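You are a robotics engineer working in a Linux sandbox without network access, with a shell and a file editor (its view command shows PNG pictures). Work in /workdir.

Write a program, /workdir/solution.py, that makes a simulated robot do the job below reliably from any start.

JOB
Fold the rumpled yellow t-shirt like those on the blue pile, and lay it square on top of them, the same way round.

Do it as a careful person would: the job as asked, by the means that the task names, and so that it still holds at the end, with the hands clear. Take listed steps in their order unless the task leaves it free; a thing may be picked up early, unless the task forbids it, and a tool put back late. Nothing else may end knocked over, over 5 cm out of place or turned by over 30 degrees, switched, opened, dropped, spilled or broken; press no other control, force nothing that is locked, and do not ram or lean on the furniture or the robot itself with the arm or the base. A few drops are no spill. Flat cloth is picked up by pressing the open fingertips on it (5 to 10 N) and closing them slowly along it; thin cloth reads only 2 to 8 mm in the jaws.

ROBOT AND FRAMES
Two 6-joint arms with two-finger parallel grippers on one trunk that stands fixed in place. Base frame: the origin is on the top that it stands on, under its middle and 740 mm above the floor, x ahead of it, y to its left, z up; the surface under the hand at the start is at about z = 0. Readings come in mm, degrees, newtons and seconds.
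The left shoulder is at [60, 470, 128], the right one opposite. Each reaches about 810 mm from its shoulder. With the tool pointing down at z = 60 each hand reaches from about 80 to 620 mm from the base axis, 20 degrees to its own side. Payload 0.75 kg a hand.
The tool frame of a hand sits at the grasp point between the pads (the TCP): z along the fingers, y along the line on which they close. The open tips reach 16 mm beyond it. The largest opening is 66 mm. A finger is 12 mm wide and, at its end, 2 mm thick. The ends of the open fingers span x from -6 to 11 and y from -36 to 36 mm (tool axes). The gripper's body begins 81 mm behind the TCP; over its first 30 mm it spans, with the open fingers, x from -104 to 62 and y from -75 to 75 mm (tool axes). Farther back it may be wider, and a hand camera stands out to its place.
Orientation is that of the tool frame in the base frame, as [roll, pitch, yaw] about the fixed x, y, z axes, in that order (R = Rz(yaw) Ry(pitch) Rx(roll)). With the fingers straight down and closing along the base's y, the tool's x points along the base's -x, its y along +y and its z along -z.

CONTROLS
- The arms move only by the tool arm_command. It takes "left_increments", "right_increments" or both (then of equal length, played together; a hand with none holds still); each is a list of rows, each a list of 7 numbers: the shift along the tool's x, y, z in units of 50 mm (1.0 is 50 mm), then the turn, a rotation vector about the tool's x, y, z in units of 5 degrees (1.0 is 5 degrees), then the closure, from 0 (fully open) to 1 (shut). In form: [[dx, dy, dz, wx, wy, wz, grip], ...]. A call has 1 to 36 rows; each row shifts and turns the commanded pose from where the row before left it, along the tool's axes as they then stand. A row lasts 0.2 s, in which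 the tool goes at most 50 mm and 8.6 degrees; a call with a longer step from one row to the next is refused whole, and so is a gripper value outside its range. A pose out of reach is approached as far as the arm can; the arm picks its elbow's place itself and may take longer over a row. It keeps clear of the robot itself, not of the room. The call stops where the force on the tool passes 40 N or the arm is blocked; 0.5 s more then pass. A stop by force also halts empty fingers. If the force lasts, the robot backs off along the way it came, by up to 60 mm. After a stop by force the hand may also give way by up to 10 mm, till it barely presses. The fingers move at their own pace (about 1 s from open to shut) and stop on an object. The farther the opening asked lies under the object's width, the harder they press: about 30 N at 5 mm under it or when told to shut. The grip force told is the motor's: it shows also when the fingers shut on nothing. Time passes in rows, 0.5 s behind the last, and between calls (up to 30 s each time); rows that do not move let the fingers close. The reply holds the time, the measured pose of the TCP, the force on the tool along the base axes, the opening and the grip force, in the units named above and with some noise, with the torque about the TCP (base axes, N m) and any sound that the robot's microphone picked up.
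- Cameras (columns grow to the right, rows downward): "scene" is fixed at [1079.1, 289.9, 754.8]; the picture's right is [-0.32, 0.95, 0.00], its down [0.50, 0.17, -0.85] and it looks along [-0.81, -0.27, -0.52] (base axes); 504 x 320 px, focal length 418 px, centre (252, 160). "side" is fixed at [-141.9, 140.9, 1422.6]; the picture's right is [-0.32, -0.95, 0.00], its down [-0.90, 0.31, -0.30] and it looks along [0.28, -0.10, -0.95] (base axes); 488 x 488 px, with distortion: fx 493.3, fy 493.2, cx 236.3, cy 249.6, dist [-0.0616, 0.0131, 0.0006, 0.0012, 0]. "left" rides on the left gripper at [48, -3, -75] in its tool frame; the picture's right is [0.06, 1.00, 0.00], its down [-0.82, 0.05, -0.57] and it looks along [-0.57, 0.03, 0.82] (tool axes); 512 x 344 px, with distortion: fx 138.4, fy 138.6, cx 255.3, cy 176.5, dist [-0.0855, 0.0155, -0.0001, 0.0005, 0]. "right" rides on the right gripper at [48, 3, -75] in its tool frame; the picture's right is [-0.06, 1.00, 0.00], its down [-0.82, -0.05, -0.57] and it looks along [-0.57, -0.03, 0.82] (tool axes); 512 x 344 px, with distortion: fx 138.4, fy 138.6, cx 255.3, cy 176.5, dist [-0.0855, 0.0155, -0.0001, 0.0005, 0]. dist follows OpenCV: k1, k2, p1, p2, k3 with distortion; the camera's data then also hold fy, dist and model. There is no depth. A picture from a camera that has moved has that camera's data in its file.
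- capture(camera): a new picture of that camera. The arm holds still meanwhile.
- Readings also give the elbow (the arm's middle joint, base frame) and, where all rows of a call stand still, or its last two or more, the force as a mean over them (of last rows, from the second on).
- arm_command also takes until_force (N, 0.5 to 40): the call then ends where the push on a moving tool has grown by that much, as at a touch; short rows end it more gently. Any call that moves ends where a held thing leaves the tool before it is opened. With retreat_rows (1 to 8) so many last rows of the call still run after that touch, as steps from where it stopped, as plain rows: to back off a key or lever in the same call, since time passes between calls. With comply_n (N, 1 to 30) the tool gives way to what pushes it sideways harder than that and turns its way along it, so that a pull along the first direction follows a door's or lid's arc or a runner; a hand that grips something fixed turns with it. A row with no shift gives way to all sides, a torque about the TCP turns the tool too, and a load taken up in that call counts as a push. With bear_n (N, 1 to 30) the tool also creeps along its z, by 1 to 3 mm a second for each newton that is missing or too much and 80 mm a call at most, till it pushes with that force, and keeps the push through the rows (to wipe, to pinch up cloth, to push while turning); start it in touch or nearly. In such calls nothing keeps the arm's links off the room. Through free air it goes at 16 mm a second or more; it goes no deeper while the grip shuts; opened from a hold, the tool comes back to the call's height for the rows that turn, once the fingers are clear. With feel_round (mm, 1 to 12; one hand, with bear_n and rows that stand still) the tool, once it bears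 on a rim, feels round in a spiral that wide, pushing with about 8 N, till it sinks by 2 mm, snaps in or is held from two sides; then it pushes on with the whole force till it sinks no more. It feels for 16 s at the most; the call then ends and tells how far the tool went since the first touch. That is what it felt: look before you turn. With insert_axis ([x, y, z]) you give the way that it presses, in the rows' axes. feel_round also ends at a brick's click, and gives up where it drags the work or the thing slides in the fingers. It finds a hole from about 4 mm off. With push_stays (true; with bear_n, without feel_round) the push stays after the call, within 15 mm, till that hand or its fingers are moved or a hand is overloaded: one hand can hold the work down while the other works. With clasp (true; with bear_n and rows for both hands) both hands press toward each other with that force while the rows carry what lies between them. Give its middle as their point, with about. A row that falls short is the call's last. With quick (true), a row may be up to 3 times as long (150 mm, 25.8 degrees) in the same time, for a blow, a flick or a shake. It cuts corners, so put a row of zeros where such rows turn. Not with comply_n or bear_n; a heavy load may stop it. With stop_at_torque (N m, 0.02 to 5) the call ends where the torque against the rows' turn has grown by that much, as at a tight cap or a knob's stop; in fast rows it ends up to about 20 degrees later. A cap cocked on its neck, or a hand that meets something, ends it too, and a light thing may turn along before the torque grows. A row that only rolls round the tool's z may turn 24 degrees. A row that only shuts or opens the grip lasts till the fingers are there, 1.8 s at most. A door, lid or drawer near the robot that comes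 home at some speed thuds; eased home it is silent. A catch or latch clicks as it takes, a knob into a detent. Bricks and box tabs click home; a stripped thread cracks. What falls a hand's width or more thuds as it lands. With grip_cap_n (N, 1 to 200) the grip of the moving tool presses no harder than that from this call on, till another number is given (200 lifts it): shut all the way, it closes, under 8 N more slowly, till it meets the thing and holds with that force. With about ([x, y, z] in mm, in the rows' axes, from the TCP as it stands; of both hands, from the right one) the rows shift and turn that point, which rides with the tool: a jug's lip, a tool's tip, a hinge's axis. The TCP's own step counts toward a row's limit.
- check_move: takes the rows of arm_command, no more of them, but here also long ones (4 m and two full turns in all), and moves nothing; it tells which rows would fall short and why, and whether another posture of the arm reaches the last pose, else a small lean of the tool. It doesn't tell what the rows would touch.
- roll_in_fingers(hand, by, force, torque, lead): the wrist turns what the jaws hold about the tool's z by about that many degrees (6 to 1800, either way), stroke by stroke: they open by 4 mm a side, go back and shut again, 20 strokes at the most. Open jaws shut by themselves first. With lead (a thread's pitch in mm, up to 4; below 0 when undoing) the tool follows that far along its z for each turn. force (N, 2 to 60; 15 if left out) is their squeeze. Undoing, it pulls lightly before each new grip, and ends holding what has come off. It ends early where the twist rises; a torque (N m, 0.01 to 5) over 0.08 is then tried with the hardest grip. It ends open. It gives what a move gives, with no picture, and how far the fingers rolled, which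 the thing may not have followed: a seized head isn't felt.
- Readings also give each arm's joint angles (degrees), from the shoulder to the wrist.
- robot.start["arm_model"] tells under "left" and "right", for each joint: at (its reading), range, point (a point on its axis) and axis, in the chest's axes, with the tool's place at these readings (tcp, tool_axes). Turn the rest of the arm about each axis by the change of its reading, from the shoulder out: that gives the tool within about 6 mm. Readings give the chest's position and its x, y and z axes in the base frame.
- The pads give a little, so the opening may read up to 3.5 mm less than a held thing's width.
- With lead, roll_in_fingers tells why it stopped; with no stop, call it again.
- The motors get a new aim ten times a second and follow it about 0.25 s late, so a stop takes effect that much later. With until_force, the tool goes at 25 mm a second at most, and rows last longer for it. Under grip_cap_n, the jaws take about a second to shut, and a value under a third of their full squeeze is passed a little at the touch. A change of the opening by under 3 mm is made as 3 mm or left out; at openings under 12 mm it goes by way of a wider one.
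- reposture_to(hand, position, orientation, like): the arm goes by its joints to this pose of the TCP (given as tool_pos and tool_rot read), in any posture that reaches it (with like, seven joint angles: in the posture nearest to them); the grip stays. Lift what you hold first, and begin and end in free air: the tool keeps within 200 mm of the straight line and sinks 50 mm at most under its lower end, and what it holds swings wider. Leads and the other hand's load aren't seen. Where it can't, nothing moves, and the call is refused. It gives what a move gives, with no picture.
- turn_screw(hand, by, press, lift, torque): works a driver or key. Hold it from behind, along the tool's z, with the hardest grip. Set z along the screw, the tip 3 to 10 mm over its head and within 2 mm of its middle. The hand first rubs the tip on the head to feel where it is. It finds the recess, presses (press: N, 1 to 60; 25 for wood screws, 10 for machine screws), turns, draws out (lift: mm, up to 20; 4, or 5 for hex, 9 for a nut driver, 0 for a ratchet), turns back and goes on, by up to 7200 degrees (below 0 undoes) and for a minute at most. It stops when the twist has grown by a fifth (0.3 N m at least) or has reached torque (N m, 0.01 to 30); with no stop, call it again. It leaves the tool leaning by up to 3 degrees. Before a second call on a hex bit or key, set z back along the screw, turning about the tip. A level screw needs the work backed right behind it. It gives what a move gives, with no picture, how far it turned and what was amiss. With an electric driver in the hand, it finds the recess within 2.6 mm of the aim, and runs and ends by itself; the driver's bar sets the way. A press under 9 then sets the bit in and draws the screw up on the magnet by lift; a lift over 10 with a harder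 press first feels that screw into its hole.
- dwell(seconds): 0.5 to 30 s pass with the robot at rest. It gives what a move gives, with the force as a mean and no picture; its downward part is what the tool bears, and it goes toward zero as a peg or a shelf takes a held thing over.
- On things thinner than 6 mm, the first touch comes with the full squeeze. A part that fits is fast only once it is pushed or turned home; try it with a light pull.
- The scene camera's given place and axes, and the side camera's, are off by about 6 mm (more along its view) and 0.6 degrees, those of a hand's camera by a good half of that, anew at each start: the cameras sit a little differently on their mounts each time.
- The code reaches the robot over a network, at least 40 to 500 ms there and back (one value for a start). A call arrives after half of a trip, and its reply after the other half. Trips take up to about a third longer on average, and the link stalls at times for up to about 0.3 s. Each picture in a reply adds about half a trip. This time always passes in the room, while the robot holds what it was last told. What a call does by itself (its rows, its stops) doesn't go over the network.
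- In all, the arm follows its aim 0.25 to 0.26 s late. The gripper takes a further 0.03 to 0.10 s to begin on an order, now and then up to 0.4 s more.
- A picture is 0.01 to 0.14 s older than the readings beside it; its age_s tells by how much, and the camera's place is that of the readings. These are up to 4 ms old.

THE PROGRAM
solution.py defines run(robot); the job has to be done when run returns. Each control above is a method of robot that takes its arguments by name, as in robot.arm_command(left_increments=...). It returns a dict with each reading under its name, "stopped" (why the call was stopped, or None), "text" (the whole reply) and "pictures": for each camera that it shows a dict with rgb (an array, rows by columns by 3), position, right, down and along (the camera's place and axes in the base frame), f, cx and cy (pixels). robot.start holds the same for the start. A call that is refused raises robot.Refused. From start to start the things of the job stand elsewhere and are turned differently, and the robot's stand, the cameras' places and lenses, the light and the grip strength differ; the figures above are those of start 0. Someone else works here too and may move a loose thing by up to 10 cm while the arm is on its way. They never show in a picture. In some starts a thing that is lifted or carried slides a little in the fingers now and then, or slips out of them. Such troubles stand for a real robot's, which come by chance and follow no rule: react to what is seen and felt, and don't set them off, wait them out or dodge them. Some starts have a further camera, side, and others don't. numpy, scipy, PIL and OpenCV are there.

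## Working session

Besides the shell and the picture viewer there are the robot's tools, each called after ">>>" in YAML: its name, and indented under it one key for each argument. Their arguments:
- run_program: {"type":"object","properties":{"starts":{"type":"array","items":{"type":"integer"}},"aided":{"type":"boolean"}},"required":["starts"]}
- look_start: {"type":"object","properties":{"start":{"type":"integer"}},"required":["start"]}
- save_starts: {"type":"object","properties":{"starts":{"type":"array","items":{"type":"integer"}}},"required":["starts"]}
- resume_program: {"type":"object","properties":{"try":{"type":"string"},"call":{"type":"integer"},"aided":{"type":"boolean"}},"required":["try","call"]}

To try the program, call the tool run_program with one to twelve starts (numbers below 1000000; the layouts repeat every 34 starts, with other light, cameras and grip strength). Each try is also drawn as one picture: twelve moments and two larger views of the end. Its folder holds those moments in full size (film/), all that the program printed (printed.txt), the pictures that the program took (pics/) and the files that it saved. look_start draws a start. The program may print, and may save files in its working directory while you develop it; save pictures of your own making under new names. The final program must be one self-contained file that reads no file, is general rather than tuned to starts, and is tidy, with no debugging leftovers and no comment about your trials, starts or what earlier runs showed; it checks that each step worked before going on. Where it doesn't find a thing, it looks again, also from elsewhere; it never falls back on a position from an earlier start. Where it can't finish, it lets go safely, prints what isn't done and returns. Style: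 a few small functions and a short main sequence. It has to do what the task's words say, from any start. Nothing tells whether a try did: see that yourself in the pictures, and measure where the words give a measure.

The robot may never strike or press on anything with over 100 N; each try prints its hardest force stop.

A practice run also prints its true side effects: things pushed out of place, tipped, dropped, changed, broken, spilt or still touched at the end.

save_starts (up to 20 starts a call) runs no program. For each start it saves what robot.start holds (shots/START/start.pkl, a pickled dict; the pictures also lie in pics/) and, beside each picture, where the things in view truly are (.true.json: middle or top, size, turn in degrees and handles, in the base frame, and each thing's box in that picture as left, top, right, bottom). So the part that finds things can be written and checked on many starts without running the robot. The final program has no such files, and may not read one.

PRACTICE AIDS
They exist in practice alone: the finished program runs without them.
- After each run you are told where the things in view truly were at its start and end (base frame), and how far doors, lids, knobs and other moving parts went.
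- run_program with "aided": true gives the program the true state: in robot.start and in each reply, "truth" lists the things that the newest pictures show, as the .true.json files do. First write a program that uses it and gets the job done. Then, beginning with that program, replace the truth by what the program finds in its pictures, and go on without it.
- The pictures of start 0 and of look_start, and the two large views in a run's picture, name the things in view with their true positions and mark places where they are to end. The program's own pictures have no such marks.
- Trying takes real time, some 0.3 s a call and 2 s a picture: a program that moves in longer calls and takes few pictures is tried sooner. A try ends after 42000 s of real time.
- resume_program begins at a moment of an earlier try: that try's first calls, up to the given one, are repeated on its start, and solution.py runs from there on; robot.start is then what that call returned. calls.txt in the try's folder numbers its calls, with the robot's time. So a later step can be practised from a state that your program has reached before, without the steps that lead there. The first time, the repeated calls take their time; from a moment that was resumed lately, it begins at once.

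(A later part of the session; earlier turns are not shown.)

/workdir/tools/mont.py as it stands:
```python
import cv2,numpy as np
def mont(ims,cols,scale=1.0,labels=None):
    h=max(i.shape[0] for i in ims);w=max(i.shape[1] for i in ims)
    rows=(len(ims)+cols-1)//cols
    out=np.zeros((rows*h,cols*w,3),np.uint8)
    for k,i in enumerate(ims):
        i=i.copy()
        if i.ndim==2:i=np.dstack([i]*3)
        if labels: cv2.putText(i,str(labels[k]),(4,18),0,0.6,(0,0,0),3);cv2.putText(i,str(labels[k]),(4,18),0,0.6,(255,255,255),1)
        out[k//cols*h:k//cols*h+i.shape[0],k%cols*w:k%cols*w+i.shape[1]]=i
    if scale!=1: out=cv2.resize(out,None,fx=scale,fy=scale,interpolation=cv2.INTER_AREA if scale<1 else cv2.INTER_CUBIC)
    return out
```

```bash
cd /workdir && cat dev/p5_spread.py
```

```text
HEM_GRIP, CUFF_GRIP = np.array([18.0, 149.0]), np.array([292.0, 220.0])
CREASE = np.array([(18.0, 78.0), (386.0, 100.0)])
HALF_WIDTH = np.array([(30.0, 80.0), (350.0, 93.0)])
FOLDED_ONCE = np.vstack([HALF_SHIRT, [(423, -51), (406, -90), (0, -72)]])
STRIP_GRIP, HEM_GOAL, SPINE = 66.0, 345.0, 200.0
REACH = 610.0


def pick_up(arms, room, shirt):
    """Takes a fold of the shirt near its middle, from a heap without pressing it flat; gives the hand that has it."""
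    heaped = shirt.sum() * CELL ** 2 < 55000
    for z, press in [(29, {})] * int(heaped) + [(4, {"bear_n": 7}), (4, {"bear_n": 9})]:
        view = look_at(arms, GRID[shirt].mean(0), 300, 20)
        if heaped:
            shirt = blob(view.yellow & (view.sharpness > 0) & grown(shirt, 130))
        if not (shirt & view.yellow).any():
            raise Trouble("the shirt is no longer where it was seen")
        inside = GRID[depth(shirt) > min(40, depth(shirt).max() - 3)]
        point = inside[np.linalg.norm(inside - GRID[shirt].mean(0), axis=1).argmin()]
        hand = room.hem_hand if radius(room.hem_hand, point) < 620 else room.sleeve_hand
        z += PILE_TOP * (np.abs(room.pile.local(point)) < PILE[0] + 30).all()
        pose = grip_pose(hand, point, azimuth(hand, point) + 90, z)
        arms.move({**PARK, hand: backed(hand, pose, 110)})
        close_on(arms, {hand: pose}, OPENING, **press)
        if arms.gap(hand) > 1.5:
            return hand
        release(arms, [hand], OPENING)
    raise Trouble("the shirt could not be picked up")


def take_lowest(arms, room, holder, taker, length):
    """Hangs the shirt from one hand, trails it on the table and pinches its end."""
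    for _ in range(3):
        lane = room.plan(90 * SIDE[holder] + np.arange(-45, 46, 15), CORNERS * [185, 85] + [135, 0],
                         lambda f: strain(holder, f(0, 0), 560) + strain(holder, f(length, 0), 540) + strain(taker, f(40, 0), 500) + strain(taker, f(160, 0), 600))
        yaw, stop = azimuth(holder, lane.origin), lane(length, 0)
        drive(arms, {holder: arms.shifted(holder, dz=120)}, {holder: at(lane.origin, length + 90, yaw), OTHER[holder]: PARK[OTHER[holder]]})
        drive(arms, {holder: at(lane(30, 0), length, yaw)}, {holder: at(stop, length / 3, (yaw + azimuth(holder, stop)) / 2)})
        if taker == holder:
            set_down(arms, holder)
        end = lane(80, 0)
        for height in (300, 170):
            arms.move({taker: view_pose(taker, end, height)})
            view = look(arms, taker, 3)
            tail = blob(view.yellow & (view.sharpness > 0) & grown(room.table, 50))
            if not tail.any():
                raise Trouble("the shirt's end was not seen")
            end = extreme(tail, lane.angle + 180)
        if radius(taker, end) < REACH:
            return pinch_tip(arms, tail, taker, end)
        length = max(length + REACH - 50 - radius(taker, end), 200)
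    raise Trouble("the shirt's end stayed out of reach")


def set_down(arms, hand):
    arms.move({hand: arms.shifted(hand, dz=min(0, 90 - arms.way[hand][2]))})
    release(arms, [hand], OPENING)


def span(arms):
    return np.linalg.norm(arms.way["left"][:3] - arms.way["right"][:3])


def lay(arms, line, width, rise, fall, lower=0.0):
    """Hangs the shirt from both hands, draws it back to a line by way of points (distance, height) and lets go.

    The left hand holds a point that much lower on the hanging shirt than the right.
    """
    turn = wrap(line.angle + 90 - heading(arms.way["left"] - arms.way["right"]))
    facing = {h: line.angle - 90 * SIDE[h] for h in HANDS}
    yaws = {h: facing[h] + np.clip(wrap(arms.way[h][3] + turn - facing[h]), -20, 20) for h in HANDS}
    drops = {h: max(lower * SIDE[h], 0) for h in HANDS}

    def poses(out, z):
        ahead, down = direction(np.interp(z, (25, 250), (0, 90)))
        while True:
            step = {h: at(line(out + ahead * drops[h], SIDE[h] * width / 2), z - down * drops[h], yaws[h]) for h in HANDS}
            if out <= 0 or all(np.linalg.norm(step[h][:3] - SHOULDER[h]) < 745 for h in HANDS):
                return {h: leaning(step[h], line.angle, 25 * ahead) for h in HANDS}
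            out -= 10

    drive(arms, {h: arms.shifted(h, dz=max(0, 110 - arms.way[h][2])) for h in HANDS}, *(poses(*p) for p in rise))
    snap(arms, "hang")  # dev
    drive(arms, *(poses(*p) for p in fall), poses(0, 25), speed=240)
    release(arms, HANDS)


def open_up(arms, room, shirt, corners):
    """Gets a sleeve into one hand and the hem corner opposite into the other, and lays the shirt out from them."""
    hem, sleeve = room.hem_hand, room.sleeve_hand
    holder = hem if list(corners) == [hem] else sleeve
    if corners:
        arms.move({OTHER[holder]: PARK[OTHER[holder]]})
        pinch_tip(arms, shirt, holder, corners[holder])
    else:
        take_lowest(arms, room, pick_up(arms, room, shirt), sleeve, 400)
        if arms.way[hem][6] == 0:
            set_down(arms, hem)
    take_lowest(arms, room, holder, OTHER[holder], 490)
    log("span", span(arms))  # dev
    width = min(span(arms) + 10, 470)
    corner, free = (0, SIDE[hem] * width / 2), (320, SIDE[hem] * (width / 2 - 110))
    line = room.plan(np.arange(-35, 36, 5), [corner, free, (200, -SIDE[hem] * 90), (0, -corner[1])],
                     lambda f: strain(hem, f(corner), 560) + strain(sleeve, f(free), 590) + strain(sleeve, f(0, -corner[1]), 560))
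    lay(arms, line, width, [(190, 400), (380, 400)], [(400, 310), (130, 130)])


def folding_effort(frame, far):
    """How hard it is for the arms to fold a shirt that lies in this frame."""
    lines = [(HEM_GRIP, CUFF_GRIP), (HEM_GRIP * [1, -1], (340, -180)), CREASE * [1, -1]]
    sides = sum(np.minimum(*strains((*(frame(np.multiply(p, [1, far])) for p in line), 600))) for line in lines)
    hem = np.minimum(*strains(*((frame(u, STRIP_GRIP), frame(u, -STRIP_GRIP), limit) for u, limit in ((18, 630), (HEM_GOAL, 700)))))
    return sides + hem + np.minimum(*strains((frame(SPINE, STRIP_GRIP), frame(SPINE, -STRIP_GRIP), 570)))


def folding_place(room):
    """Where to lay the shirt flat: with the collar away from the pile, so that the folded shirt is not in its way."""
    return room.plan(90 * SIDE[room.sleeve_hand] + np.arange(-20, 21, 5), SHIRT, lambda f: folding_effort(f, room.far))


def lay_side(arms, room, place, shirt, corners):
    """Lifts the shirt by the hem corner and sleeve of one side and draws it flat toward the robot."""
    pinch_edge(arms, shirt, corners)
    width, lower = min(span(arms) + 8, 330) * direction(9)
    line = Frame(place(175, -180 * room.far), place.angle + 90 * room.far)
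    lay(arms, line, width, [(260, 500)], [(510, 480), (410, 280), (270, 105)], room.far * lower)


def far_side(shirt):
    """The hem corner and upper sleeve edge of the farthest side that shows its armpit, a notch with a long and a short leg."""
    points, sides = outline(shirt), []
    hull = np.sort(ConvexHull(points).vertices)
    for first, last in zip(hull, np.roll(hull, -1)):
        bay = np.roll(points, -first, 0)[:(last - first) % len(points) + 1]
        along, across = np.abs(Frame(bay[0], heading(bay[-1] - bay[0])).local(bay).T)
        if across.max() > 28 and along[-1] > 130:
            end, cuff = (bay[0], bay[-1]) if along[across.argmax()] > along[-1] / 2 else (bay[-1], bay[0])
            armpit = Frame(bay[across.argmax()], heading(bay[across.argmax()] - end))
            side = np.sign(armpit.local(cuff)[1])
            hem = extreme(shirt, armpit.angle + 135 * side, armpit(-230, 0), 90)
            sleeve = extreme(shirt, armpit.angle + 65 * side, armpit(60, 80 * side), 90)
            outward = side * armpit.axes[1, 0]
            if 235 < np.linalg.norm(hem - sleeve) < 385 and outward > -0.2 and min(hem[0], sleeve[0]) > 60:
                sides.append((outward, hem, extreme(shirt, armpit.angle, sleeve, 55)))
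    return max(sides, key=lambda s: s[0])[1:] if sides else ()


def fit_shirt(shirt, place, far):
    """The frame (at the hem, heading to the collar) in which the shirt's middle and far side look most as if flat."""
    shape, points = FOLDED_ONCE * [1, far], GRID[shirt]

    def laid(angle):
        local = Frame((0, 0), angle).local(points)
        frame = Frame(Frame((0, 0), angle)(local[:, 0].mean() - 220, far * (np.percentile(far * local[:, 1], 85) - 140)), angle)
        model = painted(frame(shape))
        counts = painted(frame(np.array([(-60, -60), (480, -60), (480, 310), (-60, 310)]) * [1, far]))
        shift, clash = least_clash(np.where(model, 1, -1) * counts, np.where(shirt, 1, -1), 80)
        return 1 - clash / model.sum(), angle, Frame(frame.origin + shift, angle)

    rough = max(laid(place.angle + turn) for turn in range(-30, 31, 6))[1]
    likeness, _, frame = max(laid(rough + turn) for turn in range(-4, 5))
    return frame, likeness


def side_corners(shirt, frame, side):
    """A side's hem corner and sleeve tip, and how far they lie from where a flat shirt has them."""
    places = frame(0, 157 * side), frame(330, 255 * side)
    corners = [extreme(shirt, frame.angle + side * turn, place, 110) for turn, place in zip((135, 70), places)]
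    return corners, sum(np.linalg.norm(c - p) for c, p in zip(corners, places))


def edge(mask, frame, u, side):
    """How far to one side the mask reaches at u."""
    points = frame.local(GRID[mask])
    across = side * points[np.abs(points[:, 0] - u) < 8, 1]
    if not len(across):
        raise Trouble("the shirt does not lie as expected")
    return np.percentile(across, 98)


def turn_over(arms, room, place, shirt, frame):
    """Lifts the shirt by the crease of its far side and draws it back: it lands turned over, that side folded in."""
    hands, across = (room.hem_hand, room.sleeve_hand), Frame(frame.origin, frame.angle + 90)
    ends = [-end * (edge(shirt, across, room.far * v, end) - 12) for end, v in zip((1, -1), CREASE[:, 1])]
    points = frame(np.c_[np.clip(ends, CREASE[:, 0] - 25, CREASE[:, 0] + 25), room.far * CREASE[:, 1]])
    pinch(arms, shirt, {h: at(p, 0, frame.angle + 90 * (room.far - SIDE[h])) for h, p in zip(hands, points)}, 42, 2.8)
    line = Frame(place(202, -65 * room.far), place.angle + 87 * room.far)
    lay(arms, line, span(arms) + 4, [(250, 400)], [(450, 370), (360, 200), (220, 75)])


def fold_near_side(arms, room, place):
    """Turns the spread shirt over till it lies smooth and face down with one side folded; gives its mask, and its frame if so."""
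    face_up = True
    for turns in range(6):
        shirt, printed = room.find_shirt()
        frame, likeness = fit_shirt(shirt, place, room.far)
        face_up, off = printed or not face_up, side_corners(shirt, frame, room.far)[1]
        log("state", round(likeness, 3), "up" if face_up else "down", round(off), turns, frame.origin.round(), wrap(frame.angle))  # dev
        show_shirt("state", list(frame(CREASE * [1, room.far])), frame(FOLDED_ONCE * [1, room.far]), "%.2f %s %d n%d" % (likeness, "up" if face_up else "down", off, turns))  # dev
        if likeness < 0.78:
            break
        crease_off = max(abs(edge(shirt, frame, u, -room.far) - v) for u, v in HALF_WIDTH)
        log("crease", [round(edge(shirt, frame, u, -room.far)) for u in (30, 200, 374)])  # dev
        if turns and not face_up and likeness > 0.9 and off < 70 and crease_off < 18:
            return shirt, frame
        if turns < 5:
            turn_over(arms, room, place, shirt, frame)
    return shirt, None


def spread_out(arms, room):
    """Works on the shirt till it lies face down at the folding place, flat but for its folded near side."""
    place, shirt, lays = folding_place(room), room.find_shirt()[0], 0
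    if RESUMED:  # dev
        return shirt, fit_shirt(shirt, place, room.far)[0]  # dev
    while arms.reading["t"] < TIME_LIMIT:
        side = zip((room.hem_hand, room.sleeve_hand), far_side(shirt) if shirt.sum() * CELL ** 2 > 55000 else ())
        corners = {h: c for h, c in side if radius(h, c) < REACH + 20}
        log("state", "side", "", len(corners), round(shirt.sum() * CELL ** 2 / 1000))  # dev
        show_shirt("state", list(corners.values()))  # dev
        if len(corners) == 2 and (corners["left"] - corners["right"])[1] > 0 and lays < 3:
            lay_side(arms, room, place, shirt, corners)
            shirt, frame = fold_near_side(arms, room, place)
            if frame:
                return shirt, frame
            lays += 1
        else:
            open_up(arms, room, shirt, corners)
            shirt, lays = room.find_shirt()[0], 0
    raise Trouble("the shirt could not be laid flat in time")
```

```bash
cd /workdir && cat dev/p6_fold.py dev/p7_stack.py dev/p8_main.py; cat tools/build.py tools/sum.sh
```

```text
def fold_side(arms, room, shirt, frame):
    """Folds the far side in, by its hem corner and the tip of its sleeve, and strokes their edges down."""
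    hands, far = (room.hem_hand, room.sleeve_hand), room.far
    tip = frame.local(side_corners(shirt, frame, far)[0][1])[0]
    grips = [(u, edge(shirt, frame, u, far) - 7) for u in (20, np.clip(tip, 310, 350) - 12)]
    creases = [v + np.clip(v - edge(shirt, frame, u, -far), -10, 10) for u, v in HALF_WIDTH]
    pinch(arms, shirt, {h: grip_pose(h, frame(u, far * v), frame.angle + 90) for h, (u, v) in zip(hands, grips)}, 36)
    travels = {h: frame(stretch, -2 * far * (v - 18 - crease)) - frame.origin
               for h, (_, v), crease, stretch in zip(hands, grips, creases, (-4, 14))}
    start = dict(arms.way)

    def over(share, rise, beyond=0, gap=0):
        return {h: at(start[h][:2] + share * travel + beyond * unit(travel), max(20, rise * np.linalg.norm(travel)), start[h][3], gap=gap)
                for h, travel in travels.items()}

    drive(arms, *(over(*p) for p in ((0.1, 0.2), (0.27, 0.35), (0.5, 0.43), (0.73, 0.35), (0.9, 0.2), (1, 0))), speed=200)
    snap(arms, "hang")  # dev
    arms.move(over(1, 0, gap=24), over(1, 0, 40, 24), speed=100)
    release(arms, HANDS, 24)


def fold_hem(arms, room, angle):
    """Folds the strip in two, carrying the hem by its corners to the shoulders; gives where it then lies."""
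    strip = room.find_shirt(6)[0]
    middle, size = box(strip, angle)
    show_shirt("strip", [], middle(CORNERS * size / 2), "%d x %d" % tuple(size))  # dev
    log("strip", size.round(), middle.origin.round(), middle.angle)  # dev
    if not (370 < size[0] < 450 and 150 < size[1] < 225):
        raise Trouble("the sides did not stay folded")
    frame = Frame(middle(-size[0] / 2, 0), middle.angle)
    corners = [frame(12, s * (edge(strip, frame, 24, s) - 7)) for s in (1, -1)]
    centre = (edge(strip, frame, HEM_GOAL, 1) - edge(strip, frame, HEM_GOAL, -1)) / 2
    goals = [frame(HEM_GOAL, centre + s * np.linalg.norm(corners[0] - corners[1]) / 2) for s in (1, -1)]
    hands = share_out((*corners, 640), (*goals, 710))
    toward = {h: frame.angle - 90 * s for h, s in zip(hands, (1, -1))}
    pinch(arms, strip, {h: leaning(grip_pose(h, c, frame.angle + 90), toward[h], 6) for h, c in zip(hands, corners)}, 40, 1.8)
    start = dict(arms.way)
    drive(arms, *({h: leaning(at((1 - share) * start[h][:2] + share * goal, z, start[h][3]), toward[h], 10) for h, goal in zip(hands, goals)}
                  for share, z in ((0.07, 55), (0.27, 112), (0.5, 125), (0.73, 110), (0.92, 70), (1, 42))), speed=200)
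    snap(arms, "hang")  # dev
    release(arms, HANDS, 36)
    return Frame(frame(size[0] - 112, 0), frame.angle)


def slide_pile(arms, room, goal, lean):
    """Slides the pile to a goal that lies along or across it, with two fingertips against its lowest shirt."""
    for _ in range(4):
        pile = room.pile
        angle = pile.angle + 90 * round(heading(pile.local(goal)) / 90)
        way = (goal - pile.origin) @ direction(angle)
        if way < 20:
            return
        push = Frame(pile.origin - direction(angle) * (np.abs(direction(angle - pile.angle)) @ PILE[0] + 11), angle)
        hand = min(HANDS, key=lambda h: strain(h, push.origin, 620) + strain(h, push(way, 0), 620))
        yaw = azimuth(hand, pile.origin) + wrap(angle - azimuth(hand, pile.origin), 180)

        def behind(u, z):
            return {hand: leaning(at(push(u, 0), z, yaw, gap=OPENING), angle, lean)}

        drive(arms, {**PARK, **behind(-40, 130)}, behind(-40, 45))
        drive(arms, behind(-30, 10), speed=80)
        for u in np.linspace(0, way, int(way / 100) + 2)[1:]:
            if not arms.move(behind(u, 10), speed=100):
                break
        arms.move(behind(u - 25, 20), behind(u - 40, 130))
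        room.find_pile(pile.origin + u * direction(angle))
    raise Trouble("the pile could not be slid into place")


def laying_place(room, packet):
    """The nearest place along or across the pile, clear of the folded shirt, at which both hands can lay that on it."""
    ways = np.array([step * axis for step in range(-340, 341, 10) for axis in np.eye(2)])
    places = Frame(room.pile(ways), room.pile.angle)
    effort = np.minimum(*strains(*((places(u, 78), places(u, -78), 700) for u in (-85, 150))))
    for corner in PILE:
        effort += np.maximum(70 - np.linalg.norm(places(corner), axis=1), 0) ** 2
        effort += np.maximum(150 - np.linalg.norm(places(corner) - packet, axis=1), 0) ** 2
    return places.origin[np.argmin(effort * 0.2 + np.abs(ways).sum(1) + 300 * ways.any(1))]


def take_folded(arms, room, angle):
    """Grips all layers at both ends of the fold; gives the folded shirt's frame and size."""
    for depth_in in (12, 16, 20):
        packet = room.find_shirt(14)[0]
        frame, size = box(packet, angle)
        show_shirt("packet", [], frame(CORNERS * size / 2), "%d x %d" % tuple(size))  # dev
        log("packet", size.round(), frame.origin.round(), frame.angle)  # dev
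        if not (175 < size[0] < 265 and 150 < size[1] < 235):
            raise Trouble("the shirt did not stay folded")
        turn = wrap(room.pile.angle + 180 - frame.angle)
        hands = share_out((room.pile(0, -82), room.pile(0, 82), 600))
        poses = {}
        for hand, side in zip(hands, (1, -1)):
            across = side * (edge(packet, frame, 28 - size[0] / 2, side) - 20)
            spine = edge(packet, Frame(frame.origin, frame.angle + 90), across, 1)
            point = frame(depth_in - spine, across)
            ahead = azimuth(hand, point) + wrap(frame.angle + 90 - azimuth(hand, point), 180)
            yaw = min(ahead + np.array([-180, 0, 180]), key=lambda y: max(abs(y - azimuth(hand, point)), abs(y + turn - azimuth(hand, room.pile.origin))))
            poses[hand] = leaning(leaning(at(point, 9, yaw), frame.angle - 90 * side, 17), frame.angle, 15)
        poses = sight(arms, packet, poses, 14)
        drive(arms, {h: backed(h, poses[h], 40, gap=48) for h in HANDS}, {**{h: backed(h, poses[h], 0, gap=48) for h in HANDS}, "speed": 70})
        arms.move({**{h: arms.shifted(h) for h in HANDS}, "rows": 3}, bear_n=8)
        arms.move({**{h: arms.shifted(h, dz=-5, gap=0) for h in HANDS}, "rows": 3}, {"rows": 2})
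        log("straddled", {h: arms.gap(h) for h in HANDS})  # dev
        if min(arms.gap(h) for h in HANDS) > 4.5:
            return Frame((poses["left"][:2] + poses["right"][:2]) / 2, frame.angle), size
        release(arms, HANDS)
    raise Trouble("the folded shirt could not be gripped")


def lay_on_pile(arms, room, grip, size):
    """Lifts the folded shirt by its fold and lays it on the pile, turned over so that the collar shows."""
    half = np.linalg.norm((arms.way["left"] - arms.way["right"])[:2]) / 2 + 4
    sides = {h: np.sign(grip.local(arms.way[h][:2])[1]) for h in HANDS}
    yaws = {h: arms.way[h][3] - grip.angle for h in HANDS}
    turn = wrap(room.pile.angle + 180 - grip.angle)

    def held(point, z, share, lean=0):
        frame = Frame(point, grip.angle + share * turn)
        poses = {h: at(frame(0, sides[h] * half), z, frame.angle + yaws[h]) for h in HANDS}
        return {h: leaning(leaning(poses[h], frame.angle - 90 * sides[h], 17), room.pile.angle, lean) for h in HANDS}

    end, length = 24 - size[0] / 2, size[0] - 12
    lifted, over = grip(80, 0), room.pile(end + length + 40, 0)
    drive(arms, held(grip(20, 0), 80, 0), held(lifted, 180, 0), held(lifted, 285, 0), speed=170)
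    drive(arms, *(held(lifted + share * (over - lifted), 285, share) for share in np.linspace(0.1, 1, 10)), speed=150)
    snap(arms, "hang")  # dev
    path = length * np.array([(1.19, 0.85), (1.1, 0.74), (0.6, 0.55), (0.22, 0.28), (0, 0.1)])
    drive(arms, *(held(room.pile(end + u, 0), PILE_TOP + z, 1, max(35 - 0.2 * u, 0)) for u, z in path), speed=130)
    release(arms, HANDS, 36)


def lies_neatly(arms, room):
    """Whether the shirt lies on the pile with its front up, square and about as large."""
    view = look_at(arms, room.pile.origin, 300, 60)
    shirt = blob(view.yellow & (view.sharpness > 0) & (distance(room.pile.origin) < 330))
    if not shirt.any():
        return False
    frame, size = box(shirt, room.pile.angle)
    LAST[:] = [rgb_of(view), shirt]; img = rgb_of(view); draw(img, room.pile(PILE), (255, 0, 0)); draw(img, frame(CORNERS * size / 2), (0, 110, 0)); save("laid", img)  # dev
    log("laid", room.pile.local(frame.origin).round(), size.round(), round(frame.angle - room.pile.angle), TRUTH)  # dev
    offset = np.abs(room.pile.local(frame.origin)).max()
    return offset < 45 and np.abs(size - 2 * PILE[0]).max() < 50 and (view.red & shirt).sum() > 30


def stack(arms, room, packet):
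    """Brings the pile within reach of both hands, lays the folded shirt on it and slides it back."""
    home = room.find_pile(room.pile.origin).origin
    try:
        slide_pile(arms, room, laying_place(room, packet.origin), 8)
        lay_on_pile(arms, room, *take_folded(arms, room, packet.angle))
        neat = lies_neatly(arms, room)
    finally:
        let_go(arms, room)
        slide_pile(arms, room, home, 30)
    if not neat:
        raise Trouble("the shirt does not lie neatly on the pile")


TIME_LIMIT = 900
TIME_LIMIT = 290  # dev


def let_go(arms, room):
    """Sets down what the hands still hold, on free table, and opens them."""
    shut = [h for h in HANDS if arms.way[h][6] < 20]
    holding = [h for h in shut if arms.gap(h) > 0.6]
    if len(holding) == 1 and arms.way[holding[0]][2] > 100:
        hand = holding[0]
        spot = room.plan([0], CORNERS * 120, lambda f: strain(hand, f.origin, 480) + strain(OTHER[hand], f.origin, 600)).origin
        arms.move({OTHER[hand]: PARK[OTHER[hand]], hand: at(spot, 480, azimuth(hand, spot))}, {hand: at(spot, 70, azimuth(hand, spot))})
    elif holding:
        arms.move({h: arms.shifted(h, dz=min(0, 70 - arms.way[h][2])) for h in holding})
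    if shut:
        release(arms, shut, OPENING)


def run(robot):
    arms, room, problem = Arms(robot), None, "time ran out"
    while arms.reading["t"] < TIME_LIMIT:
        try:
            room = room or Room(arms)
            shirt, frame = spread_out(arms, room)
            fold_side(arms, room, shirt, frame)
            stack(arms, room, fold_hem(arms, room, frame.angle))
            problem = None
            break
        except (Trouble, robot.Refused) as trouble:
            problem = trouble
            log("TROUBLE", trouble)  # dev
            let_go(arms, room)
            if "neatly" in str(trouble) or "folded" in str(trouble): break  # dev
    arms.move(PARK)
    snap(arms, "end")  # dev
    print("Not done: %s." % problem if problem else "The shirt is folded and lies on the pile.")
import sys,glob
final='final' in sys.argv
extra=[a for a in sys.argv[1:] if a.endswith('.py')]
parts=sorted(glob.glob('/workdir/dev/p[1-9]_*.py'))
s=''.join(open(p).read() for p in parts)
if final: s=''.join(l for l in s.splitlines(True) if not l.rstrip().endswith('# dev'))
else: s=open('/workdir/dev/p0_dev.py').read()+s+''.join(open(e).read() for e in extra)
open('/workdir/solution.py','w').write(s);compile(s,'solution.py','exec');print(len(s.splitlines()),'lines')
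for d in runs/$1_start*; do echo "== ${d#*start}: $(awk '/ t=/{for(i=1;i<=NF;i++) if($i ~ /^t=/) t=int(substr($i,3))} /span|state |TROUBLE|strip |packet |straddled|laid |stopped|out of reach|closed.*: 0.0/ && !/saved/{s=$0; sub(/^\[ *[0-9]+\] /,"",s); if(s ~ /stopped/) s="STOP " substr(s,index(s,"stopped")+8,70); else if (s ~ /out of reach/) s="REACH"; else if (s ~ /^span/) s=substr(s,1,8); else if (s ~ /^state/) {split(s,a," "); s=a[2] a[3] " " a[4] "/" a[5]} else s=substr(s,1,60); printf "%s@%d; ", s, t}' $d/log.txt)"; done
```

```bash
cd /workdir && cp -r dev dev_042 && python tools/build.py && python tools/sim.py 2 2>&1 | tail -3
```

```text
1078 lines
 pile [ 491. -439.] [ 494. -439.] 47 None None
The shirt is folded and lies on the pile.
2 t=231
```

>>> run_program:
  starts: [0,1,13,2,4,8,17,7,3,12,196,55]
  aided: true

```text
start 0: the program ran to its end; ended at 303 s after 178 calls; force stops 4, the hardest at 140 N; side effects: none; picture: runs/043_start0/film.png
truly, at the start (base frame, mm): yellow t-shirt middle [85.0, -151.0, 28.0], its own corners (two of the hem, then the upper outer ends) [[40.0, -199.0, 2.0], [131.0, -213.0, 2.0], [169.0, -199.0, 1.0], [-8.0, -152.0, 1.0]], the middle of its top edge [149.0, -72.0, 2.0], 20% lying open; folded blue t-shirt middle [414.0, -370.0, 31.0], turned -44.0 degrees; folded blue t-shirt middle [420.0, -377.0, 10.0], turned -46.0 degrees
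truly, at the end (base frame, mm): yellow t-shirt middle [437.0, -351.0, 54.0], its own corners (two of the hem, then the upper outer ends) [[460.0, -242.0, 51.0], [548.0, -336.0, 53.0], [455.0, -298.0, 60.0], [489.0, -325.0, 46.0]], the middle of its top edge [513.0, -273.0, 40.0], 28% lying open; folded blue t-shirt middle [420.0, -355.0, 31.0], turned -41.0 degrees; folded blue t-shirt middle [422.0, -354.0, 10.0], turned -43.0 degrees
Not done: the pile could not be slid into place.

start 1: the program ran to its end; ended at 337 s after 189 calls; force stops 1, the hardest at 40 N; side effects: sale pile was pushed out of place; picture: runs/043_start1/film.png
truly, at the start (base frame, mm): yellow t-shirt middle [166.0, -180.0, 28.0], its own corners (two of the hem, then the upper outer ends) [[127.0, -233.0, 2.0], [219.0, -236.0, 2.0], [255.0, -217.0, 1.0], [73.0, -192.0, 1.0]], the middle of its top edge [220.0, -93.0, 2.0], 20% lying open; folded blue t-shirt middle [485.0, -441.0, 31.0], turned -44.0 degrees; folded blue t-shirt middle [491.0, -448.0, 10.0], turned -46.0 degrees
truly, at the end (base frame, mm): yellow t-shirt middle [136.0, 109.0, 14.0], its own corners (two of the hem, then the upper outer ends) [[282.0, -8.0, 4.0], [90.0, -116.0, 38.0], [237.0, 99.0, 1.0], [47.0, 230.0, 32.0]], the middle of its top edge [58.0, 251.0, 2.0], 42% lying open; folded blue t-shirt middle [450.0, -396.0, 10.0], turned -38.0 degrees; folded blue t-shirt middle [496.0, -439.0, 31.0], turned -38.0 degrees
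Not done: the shirt could not be laid flat in time.

start 13: the program ran to its end; ended at 337 s after 176 calls; force stops 0; side effects: none; picture: runs/043_start13/film.png
truly, at the start (base frame, mm): yellow t-shirt middle [167.0, -79.0, 28.0], its own corners (two of the hem, then the upper outer ends) [[109.0, -109.0, 2.0], [190.0, -154.0, 2.0], [230.0, -153.0, 1.0], [79.0, -49.0, 1.0]], the middle of its top edge [254.0, -26.0, 2.0], 20% lying open; folded blue t-shirt middle [415.0, -370.0, 31.0], turned -44.0 degrees; folded blue t-shirt middle [420.0, -377.0, 10.0], turned -46.0 degrees
truly, at the end (base frame, mm): yellow t-shirt middle [277.0, 34.0, 8.0], its own corners (two of the hem, then the upper outer ends) [[209.0, -94.0, 9.0], [320.0, -147.0, 2.0], [505.0, 78.0, 3.0], [299.0, 169.0, 14.0]], the middle of its top edge [289.0, 226.0, 2.0], 65% lying open; folded blue t-shirt middle [415.0, -370.0, 31.0], turned -44.0 degrees; folded blue t-shirt middle [420.0, -377.0, 10.0], turned -46.0 degrees
Not done: the shirt could not be laid flat in time.

start 2: the program ran to its end; ended at 354 s after 151 calls; force stops 0; side effects: none; picture: runs/043_start2/film.png
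truly, at the start (base frame, mm): yellow t-shirt middle [143.0, -123.0, 28.0], its own corners (two of the hem, then the upper outer ends) [[81.0, -143.0, 2.0], [153.0, -200.0, 2.0], [194.0, -205.0, 1.0], [60.0, -79.0, 1.0]], the middle of its top edge [237.0, -84.0, 2.0], 20% lying open; folded blue t-shirt middle [485.0, -441.0, 31.0], turned -44.0 degrees; folded blue t-shirt middle [491.0, -448.0, 10.0], turned -46.0 degrees
truly, at the end (base frame, mm): yellow t-shirt middle [252.0, 45.0, 11.0], its own corners (two of the hem, then the upper outer ends) [[190.0, -166.0, 2.0], [211.0, -164.0, 9.0], [299.0, 153.0, 29.0], [422.0, 84.0, 4.0]], the middle of its top edge [231.0, 235.0, 2.0], 50% lying open; folded blue t-shirt middle [485.0, -441.0, 31.0], turned -44.0 degrees; folded blue t-shirt middle [491.0, -448.0, 10.0], turned -46.0 degrees
Not done: the shirt could not be laid flat in time.

start 4: the program ran to its end; ended at 287 s after 154 calls; force stops 0; side effects: none; picture: runs/043_start4/film.png
truly, at the start (base frame, mm): yellow t-shirt middle [273.0, 103.0, 28.0], its own corners (two of the hem, then the upper outer ends) [[313.0, 51.0, 2.0], [343.0, 137.0, 2.0], [335.0, 178.0, 1.0], [259.0, 11.0, 1.0]], the middle of its top edge [206.0, 180.0, 2.0], 20% lying open; folded blue t-shirt middle [512.0, 414.0, 31.0], turned 46.0 degrees; folded blue t-shirt middle [518.0, 420.0, 10.0], turned 44.0 degrees
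truly, at the end (base frame, mm): yellow t-shirt middle [506.0, 416.0, 53.0], its own corners (two of the hem, then the upper outer ends) [[398.0, 462.0, 50.0], [474.0, 523.0, 52.0], [451.0, 413.0, 56.0], [491.0, 464.0, 54.0]], the middle of its top edge [423.0, 491.0, 46.0], 29% lying open; sale sign middle [332.0, 658.0, 71.0], turned 45.0 degrees; folded blue t-shirt middle [498.0, 413.0, 31.0], turned 46.0 degrees; folded blue t-shirt middle [491.0, 411.0, 10.0], turned 41.0 degrees
The shirt is folded and lies on the pile.

start 8: the program ran to its end; ended at 354 s after 179 calls; force stops 1, the hardest at 54 N; side effects: none; picture: runs/043_start8/film.png
truly, at the start (base frame, mm): yellow t-shirt middle [236.0, 33.0, 28.0], its own corners (two of the hem, then the upper outer ends) [[262.0, -27.0, 2.0], [311.0, 50.0, 2.0], [313.0, 91.0, 1.0], [200.0, -53.0, 1.0]], the middle of its top edge [188.0, 123.0, 2.0], 20% lying open; folded blue t-shirt middle [512.0, 414.0, 31.0], turned 46.0 degrees; folded blue t-shirt middle [518.0, 420.0, 10.0], turned 44.0 degrees
truly, at the end (base frame, mm): yellow t-shirt middle [482.0, 437.0, 54.0], its own corners (two of the hem, then the upper outer ends) [[375.0, 462.0, 51.0], [434.0, 517.0, 51.0], [425.0, 467.0, 53.0], [477.0, 499.0, 65.0]], the middle of its top edge [382.0, 487.0, 47.0], 29% lying open; sale sign middle [331.0, 657.0, 71.0], turned 44.0 degrees; folded blue t-shirt middle [478.0, 433.0, 31.0], turned 52.0 degrees; folded blue t-shirt middle [476.0, 435.0, 10.0], turned 50.0 degrees
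Not done: a hand was held up.

start 17: the program ran to its end; ended at 247 s after 130 calls; force stops 0; side effects: none; picture: runs/043_start17/film.png
truly, at the start (base frame, mm): yellow t-shirt middle [202.0, 60.0, 28.0], its own corners (two of the hem, then the upper outer ends) [[222.0, -2.0, 2.0], [278.0, 71.0, 2.0], [284.0, 111.0, 1.0], [158.0, -23.0, 1.0]], the middle of its top edge [162.0, 154.0, 2.0], 20% lying open; folded blue t-shirt middle [441.0, 344.0, 31.0], turned 46.0 degrees; folded blue t-shirt middle [448.0, 349.0, 10.0], turned 44.0 degrees; sale sign middle [262.0, 587.0, 71.0], turned 45.0 degrees
truly, at the end (base frame, mm): yellow t-shirt middle [440.0, 339.0, 53.0], its own corners (two of the hem, then the upper outer ends) [[349.0, 397.0, 49.0], [424.0, 462.0, 52.0], [398.0, 346.0, 48.0], [435.0, 404.0, 59.0]], the middle of its top edge [371.0, 419.0, 51.0], 28% lying open; sale sign middle [262.0, 587.0, 71.0], turned 45.0 degrees; folded blue t-shirt middle [438.0, 331.0, 31.0], turned 45.0 degrees; folded blue t-shirt middle [440.0, 334.0, 10.0], turned 43.0 degrees
The shirt is folded and lies on the pile.

start 7: the program ran to its end; ended at 305 s after 136 calls; force stops 0; side effects: none; picture: runs/043_start7/film.png
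truly, at the start (base frame, mm): yellow t-shirt middle [284.0, 148.0, 28.0], its own corners (two of the hem, then the upper outer ends) [[325.0, 97.0, 2.0], [353.0, 184.0, 2.0], [344.0, 224.0, 1.0], [272.0, 55.0, 1.0]], the middle of its top edge [215.0, 223.0, 2.0], 21% lying open; folded blue t-shirt middle [512.0, 414.0, 31.0], turned 46.0 degrees; folded blue t-shirt middle [518.0, 420.0, 10.0], turned 44.0 degrees; sale sign middle [332.0, 658.0, 71.0], turned 45.0 degrees
truly, at the end (base frame, mm): yellow t-shirt middle [495.0, 398.0, 55.0], its own corners (two of the hem, then the upper outer ends) [[375.0, 444.0, 41.0], [443.0, 513.0, 60.0], [456.0, 421.0, 56.0], [489.0, 448.0, 61.0]], the middle of its top edge [415.0, 456.0, 66.0], 28% lying open; sale sign middle [332.0, 658.0, 71.0], turned 45.0 degrees; folded blue t-shirt middle [496.0, 416.0, 31.0], turned 48.0 degrees; folded blue t-shirt middle [488.0, 411.0, 10.0], turned 48.0 degrees
The shirt is folded and lies on the pile.

start 3: the program ran to its end; ended at 341 s after 147 calls; force stops 0; side effects: none; picture: runs/043_start3/film.png
truly, at the start (base frame, mm): yellow t-shirt middle [141.0, -199.0, 28.0], its own corners (two of the hem, then the upper outer ends) [[197.0, -234.0, 2.0], [194.0, -142.0, 2.0], [173.0, -107.0, 1.0], [160.0, -290.0, 1.0]], the middle of its top edge [52.0, -151.0, 2.0], 21% lying open; folded blue t-shirt middle [119.0, 205.0, 31.0], turned 91.0 degrees
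truly, at the end (base frame, mm): yellow t-shirt middle [190.0, -95.0, 10.0], its own corners (two of the hem, then the upper outer ends) [[335.0, -282.0, 14.0], [197.0, -301.0, 17.0], [124.0, -13.0, 34.0], [335.0, 62.0, 12.0]], the middle of its top edge [174.0, 102.0, 29.0], 58% lying open; folded blue t-shirt middle [119.0, 205.0, 31.0], turned 91.0 degrees; folded blue t-shirt middle [120.0, 213.0, 10.0], turned 89.0 degrees
Not done: the shirt could not be laid flat in time.

start 12: the program ran to its end; ended at 337 s after 154 calls; force stops 0; side effects: none; picture: runs/043_start12/film.png
truly, at the start (base frame, mm): yellow t-shirt middle [222.0, -189.0, 28.0], its own corners (two of the hem, then the upper outer ends) [[282.0, -216.0, 2.0], [266.0, -126.0, 2.0], [240.0, -94.0, 1.0], [254.0, -277.0, 1.0]], the middle of its top edge [127.0, -155.0, 2.0], 20% lying open; folded blue t-shirt middle [219.0, 205.0, 31.0], turned 91.0 degrees; folded blue t-shirt middle [220.0, 213.0, 10.0], turned 89.0 degrees
truly, at the end (base frame, mm): yellow t-shirt middle [259.0, -156.0, 11.0], its own corners (two of the hem, then the upper outer ends) [[239.0, 63.0, 5.0], [374.0, 43.0, 2.0], [268.0, -262.0, 3.0], [319.0, -279.0, 30.0]], the middle of its top edge [194.0, -217.0, 2.0], 49% lying open; folded blue t-shirt middle [219.0, 205.0, 31.0], turned 91.0 degrees; folded blue t-shirt middle [220.0, 213.0, 10.0], turned 89.0 degrees
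Not done: the shirt could not be laid flat in time.

start 196: the program ran to its end; ended at 317 s after 157 calls; force stops 0; side effects: none; picture: runs/043_start196/film.png
truly, at the start (base frame, mm): yellow t-shirt middle [134.0, -257.0, 28.0], its own corners (two of the hem, then the upper outer ends) [[199.0, -267.0, 2.0], [160.0, -184.0, 2.0], [127.0, -161.0, 1.0], [188.0, -334.0, 1.0]], the middle of its top edge [33.0, -248.0, 2.0], 20% lying open; folded blue t-shirt middle [119.0, 205.0, 31.0], turned 91.0 degrees; folded blue t-shirt middle [120.0, 213.0, 10.0], turned 89.0 degrees
truly, at the end (base frame, mm): yellow t-shirt middle [281.0, -140.0, 13.0], its own corners (two of the hem, then the upper outer ends) [[372.0, -5.0, 4.0], [294.0, 63.0, 2.0], [334.0, -116.0, 1.0], [231.0, -308.0, 30.0]], the middle of its top edge [258.0, -305.0, 5.0], 53% lying open; folded blue t-shirt middle [119.0, 205.0, 31.0], turned 91.0 degrees; folded blue t-shirt middle [120.0, 213.0, 10.0], turned 89.0 degrees
Not done: the shirt could not be laid flat in time.

start 55: the program ran to its end; ended at 283 s after 135 calls; force stops 0; side effects: none; picture: runs/043_start55/film.png
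truly, at the start (base frame, mm): yellow t-shirt middle [157.0, -238.0, 28.0], its own corners (two of the hem, then the upper outer ends) [[222.0, -250.0, 2.0], [185.0, -166.0, 2.0], [152.0, -142.0, 1.0], [209.0, -316.0, 1.0]], the middle of its top edge [56.0, -228.0, 2.0], 20% lying open; folded blue t-shirt middle [119.0, 205.0, 31.0], turned 91.0 degrees; folded blue t-shirt middle [120.0, 213.0, 10.0], turned 89.0 degrees
truly, at the end (base frame, mm): yellow t-shirt middle [120.0, 197.0, 54.0], its own corners (two of the hem, then the upper outer ends) [[26.0, 162.0, 47.0], [25.0, 273.0, 54.0], [56.0, 164.0, 52.0], [52.0, 211.0, 54.0]], the middle of its top edge [9.0, 195.0, 43.0], 28% lying open; folded blue t-shirt middle [123.0, 202.0, 31.0], turned 89.0 degrees; folded blue t-shirt middle [118.0, 210.0, 10.0], turned 88.0 degrees
The shirt is folded and lies on the pile.
```

```bash
cd /workdir && bash tools/sum.sh 043
```

```text
== 0: side0 36/@13; span 386@80; side2 94/@96; 0.968down 25/0@122; 0.964up 27/1@147; 0.967down 22/2@173; strip [422. 203.] [268.  51.] 94.01417589187622@190; packet [208. 220.] [261. 157.] 90.0@226; straddled {'left': 6.8, 'right': 6.8}@237; REACH@249; REACH@250; laid [ 22. -13.] [209. 209.] -4 {'shirt': {'name': 'yellow t@255; STOP in row 3 (right hand): the force on the tool passed its limit at 44 N @276; STOP in row 5 (right hand): the force on the tool passed its limit at 140 N@277; STOP in row 3 (right hand): the force on the tool passed its limit at 40 N @285; STOP in row 3 (right hand): the force on the tool passed its limit at 43 N @295; TROUBLE the pile could not be slid into place@300; 
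== 1: side0 29/@12; span 356@73; side2 89/@91; 0.977up 18/0@118; 0.958down 20/1@143; strip [425. 186.] [252.  25.] 92.86240530014038@161; REACH@198; REACH@199; REACH@204; STOP in row 3 (right hand): the force on the tool passed its limit at 40 N @209; TROUBLE the pile could not be slid into place@253; side0 36/@255; closed {'left': 0.0}@264; span 390@321; TROUBLE the shirt could not be laid flat in time@335; 
== 12: side0 30/@18; span 319@98; side0 86/@116; span 394@193; REACH@201; REACH@202; side1 84/@211; span 410@248; REACH@257; REACH@258; side2 97/@266; 0.834up 50/0@306; 0.775down 157/1@333; TROUBLE the shirt could not be laid flat in time@333; 
== 13: side0 29/@10; span 381@68; side0 85/@84; span 405@156; side2 99/@168; 0.971down 21/0@191; 0.963up 28/1@216; 0.935down 47/2@240; 0.908up 120/3@264; 0.889down 121/4@298; 0.906up 76/5@335; TROUBLE the shirt could not be laid flat in time@335; 
== 17: side0 29/@13; span 436@69; side2 92/@82; 0.965up 19/0@111; 0.97down 22/1@139; strip [426. 183.] [259. -11.] -85.23635816574097@158; packet [202. 194.] [ 269. -122.] -84.47245979309082@198; straddled {'left': 8.2, 'right': 6.2}@207; laid [10. -2.] [210. 196.] -4 {'shirt': {'name': 'yellow t-s@225; 
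== 196: side0 32/@12; span 388@71; REACH@79; REACH@81; side1 82/@86; span 419@115; REACH@124; REACH@125; side2 110/@131; 0.981up 20/0@161; 0.976down 15/1@197; 0.968up 20/2@225; 0.877down 85/3@250; 0.848up 96/4@290; 0.747down 135/5@315; TROUBLE the shirt could not be laid flat in time@315; 
== 2: side0 32/@18; span 401@80; side2 106/@93; 0.971down 31/0@124; 0.969up 15/1@152; 0.965down 29/2@180; 0.965up 20/3@208; 0.961down 29/4@235; 0.963up 30/5@263; side2 105/@263; 0.966down 34/0@293; 0.871up 158/1@324; 0.77down 97/2@351; TROUBLE the shirt could not be laid flat in time@351; 
== 3: side0 29/@18; span 357@88; side0 48/@109; closed {'left': 0.0}@174; span 366@184; REACH@193; REACH@195; side1 81/@202; span 381@243; REACH@252; REACH@254; side1 76/@262; span 357@316; TROUBLE the shirt could not be laid flat in time@335; 
== 4: side0 31/@18; span 432@79; side2 90/@96; 0.956up 27/0@127; 0.954down 19/1@153; strip [433. 197.] [260. -35.] -84.09385824203491@172; packet [205. 214.] [ 268. -139.] -85.8150839805603@224; straddled {'left': 8.8, 'right': 7.7}@234; laid [3. 0.] [215. 200.] -4 {'shirt': {'name': 'yellow t-shi@252; 
== 55: side0 30/@16; span 410@82; REACH@92; REACH@93; side2 95/@97; 0.944up 20/0@128; 0.969down 15/1@157; strip [426. 188.] [242. -98.] -84.54244709014893@177; packet [210. 186.] [ 250. -202.] -87.0643265247345@217; straddled {'left': 6.4, 'right': 6.7}@230; laid [6. 5.] [209. 194.] 0 {'shirt': {'name': 'yellow t-shir@251; 
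== 7: side0 30/@18; span 439@89; side2 94/@110; 0.954up 23/0@142; 0.969down 25/1@172; strip [425. 196.] [250. -33.] -81.86989784240723@198; packet [194. 207.] [ 263. -145.] -84.14398622512817@247; straddled {'left': 7.7, 'right': 6.7}@259; laid [-0. 15.] [211. 201.] -4 {'shirt': {'name': 'yellow t-s@278; 
== 8: side0 35/@18; span 417@78; side2 92/@98; 0.91up 50/0@128; 0.963down 11/1@159; 0.947up 16/2@189; 0.952down 6/3@220; strip [433. 193.] [242. -20.] -84.80557107925415@243; packet [206. 200.] [ 244. -121.] -81.86989784240723@298; straddled {'left': 7.8, 'right': 7.3}@308; laid [ 8. -7.] [214. 203.] 0 {'shirt': {'name': 'yellow t-sh@327; STOP in row 9 (left hand): the force on the tool passed its limit at 54 N (@351; TROUBLE a hand was held up@351; 
```

```bash
cd /workdir; cat tools/dm.py; for s in 0 1 13 2 4 8 17 7 3 12 196 55; do echo "== $s: $(grep -h 'crease' runs/043_start$s/log.txt | sed 's/.*crease//' | tr '\n' ' ')"; done; python tools/dm.py 043 0,4,8,17,7,55 strip,packet,laid 6 0.8
```

```text
import sys,glob,cv2,numpy as np
sys.path.insert(0,'/workdir/tools')
from mont import mont
# dm.py run starts pattern cols scale
run=sys.argv[1];starts=sys.argv[2].split(',');pat=sys.argv[3];cols=int(sys.argv[4]);sc=float(sys.argv[5])
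if starts==['all']: starts=sorted([d.split('start')[1] for d in glob.glob(f'/workdir/runs/{run}_start*')],key=int)
S=[];L=[]
for s in starts:
    fs=sorted(sum([glob.glob(f'/workdir/runs/{run}_start{s}/d*{p}*.jpg') for p in pat.split(',')],[]))
    for f in fs:
        im=cv2.imread(f)
        if im.shape[:2]==(525,700): im=im[60:430,110:590]
        S.append(im);L.append(s+' '+f.split('/')[-1][1:-4])
cv2.imwrite('/workdir/view/a.png',mont(S,cols,sc,L))
== 0:  [144, 157, 151]  [91, 97, 110]  [82, 93, 113] 
== 1:  [146, 151, 159]  [74, 84, 93] 
== 13:  [142, 152, 160]  [84, 92, 99]  [56, 87, 109]  [58, 85, 119]  [55, 89, 117]  [42, 66, 101] 
== 2:  [119, 143, 175]  [81, 76, 76]  [87, 81, 77]  [83, 73, 72]  [76, 67, 66]  [74, 70, 76]  [120, 139, 137]  [80, 74, 75] 
== 4:  [137, 146, 144]  [96, 96, 91] 
== 8:  [109, 137, 139]  [73, 60, 73]  [78, 90, 101]  [87, 84, 83] 
== 17:  [104, 135, 104]  [76, 81, 88] 
== 7:  [114, 139, 120]  [76, 83, 85] 
== 3: 
== 12:  [80, 142, 165] 
== 196:  [136, 155, 164]  [62, 65, 78]  [64, 75, 96]  [113, 91, 20]  [65, 53, 56] 
== 55:  [78, 147, 112]  [67, 77, 104] 
```

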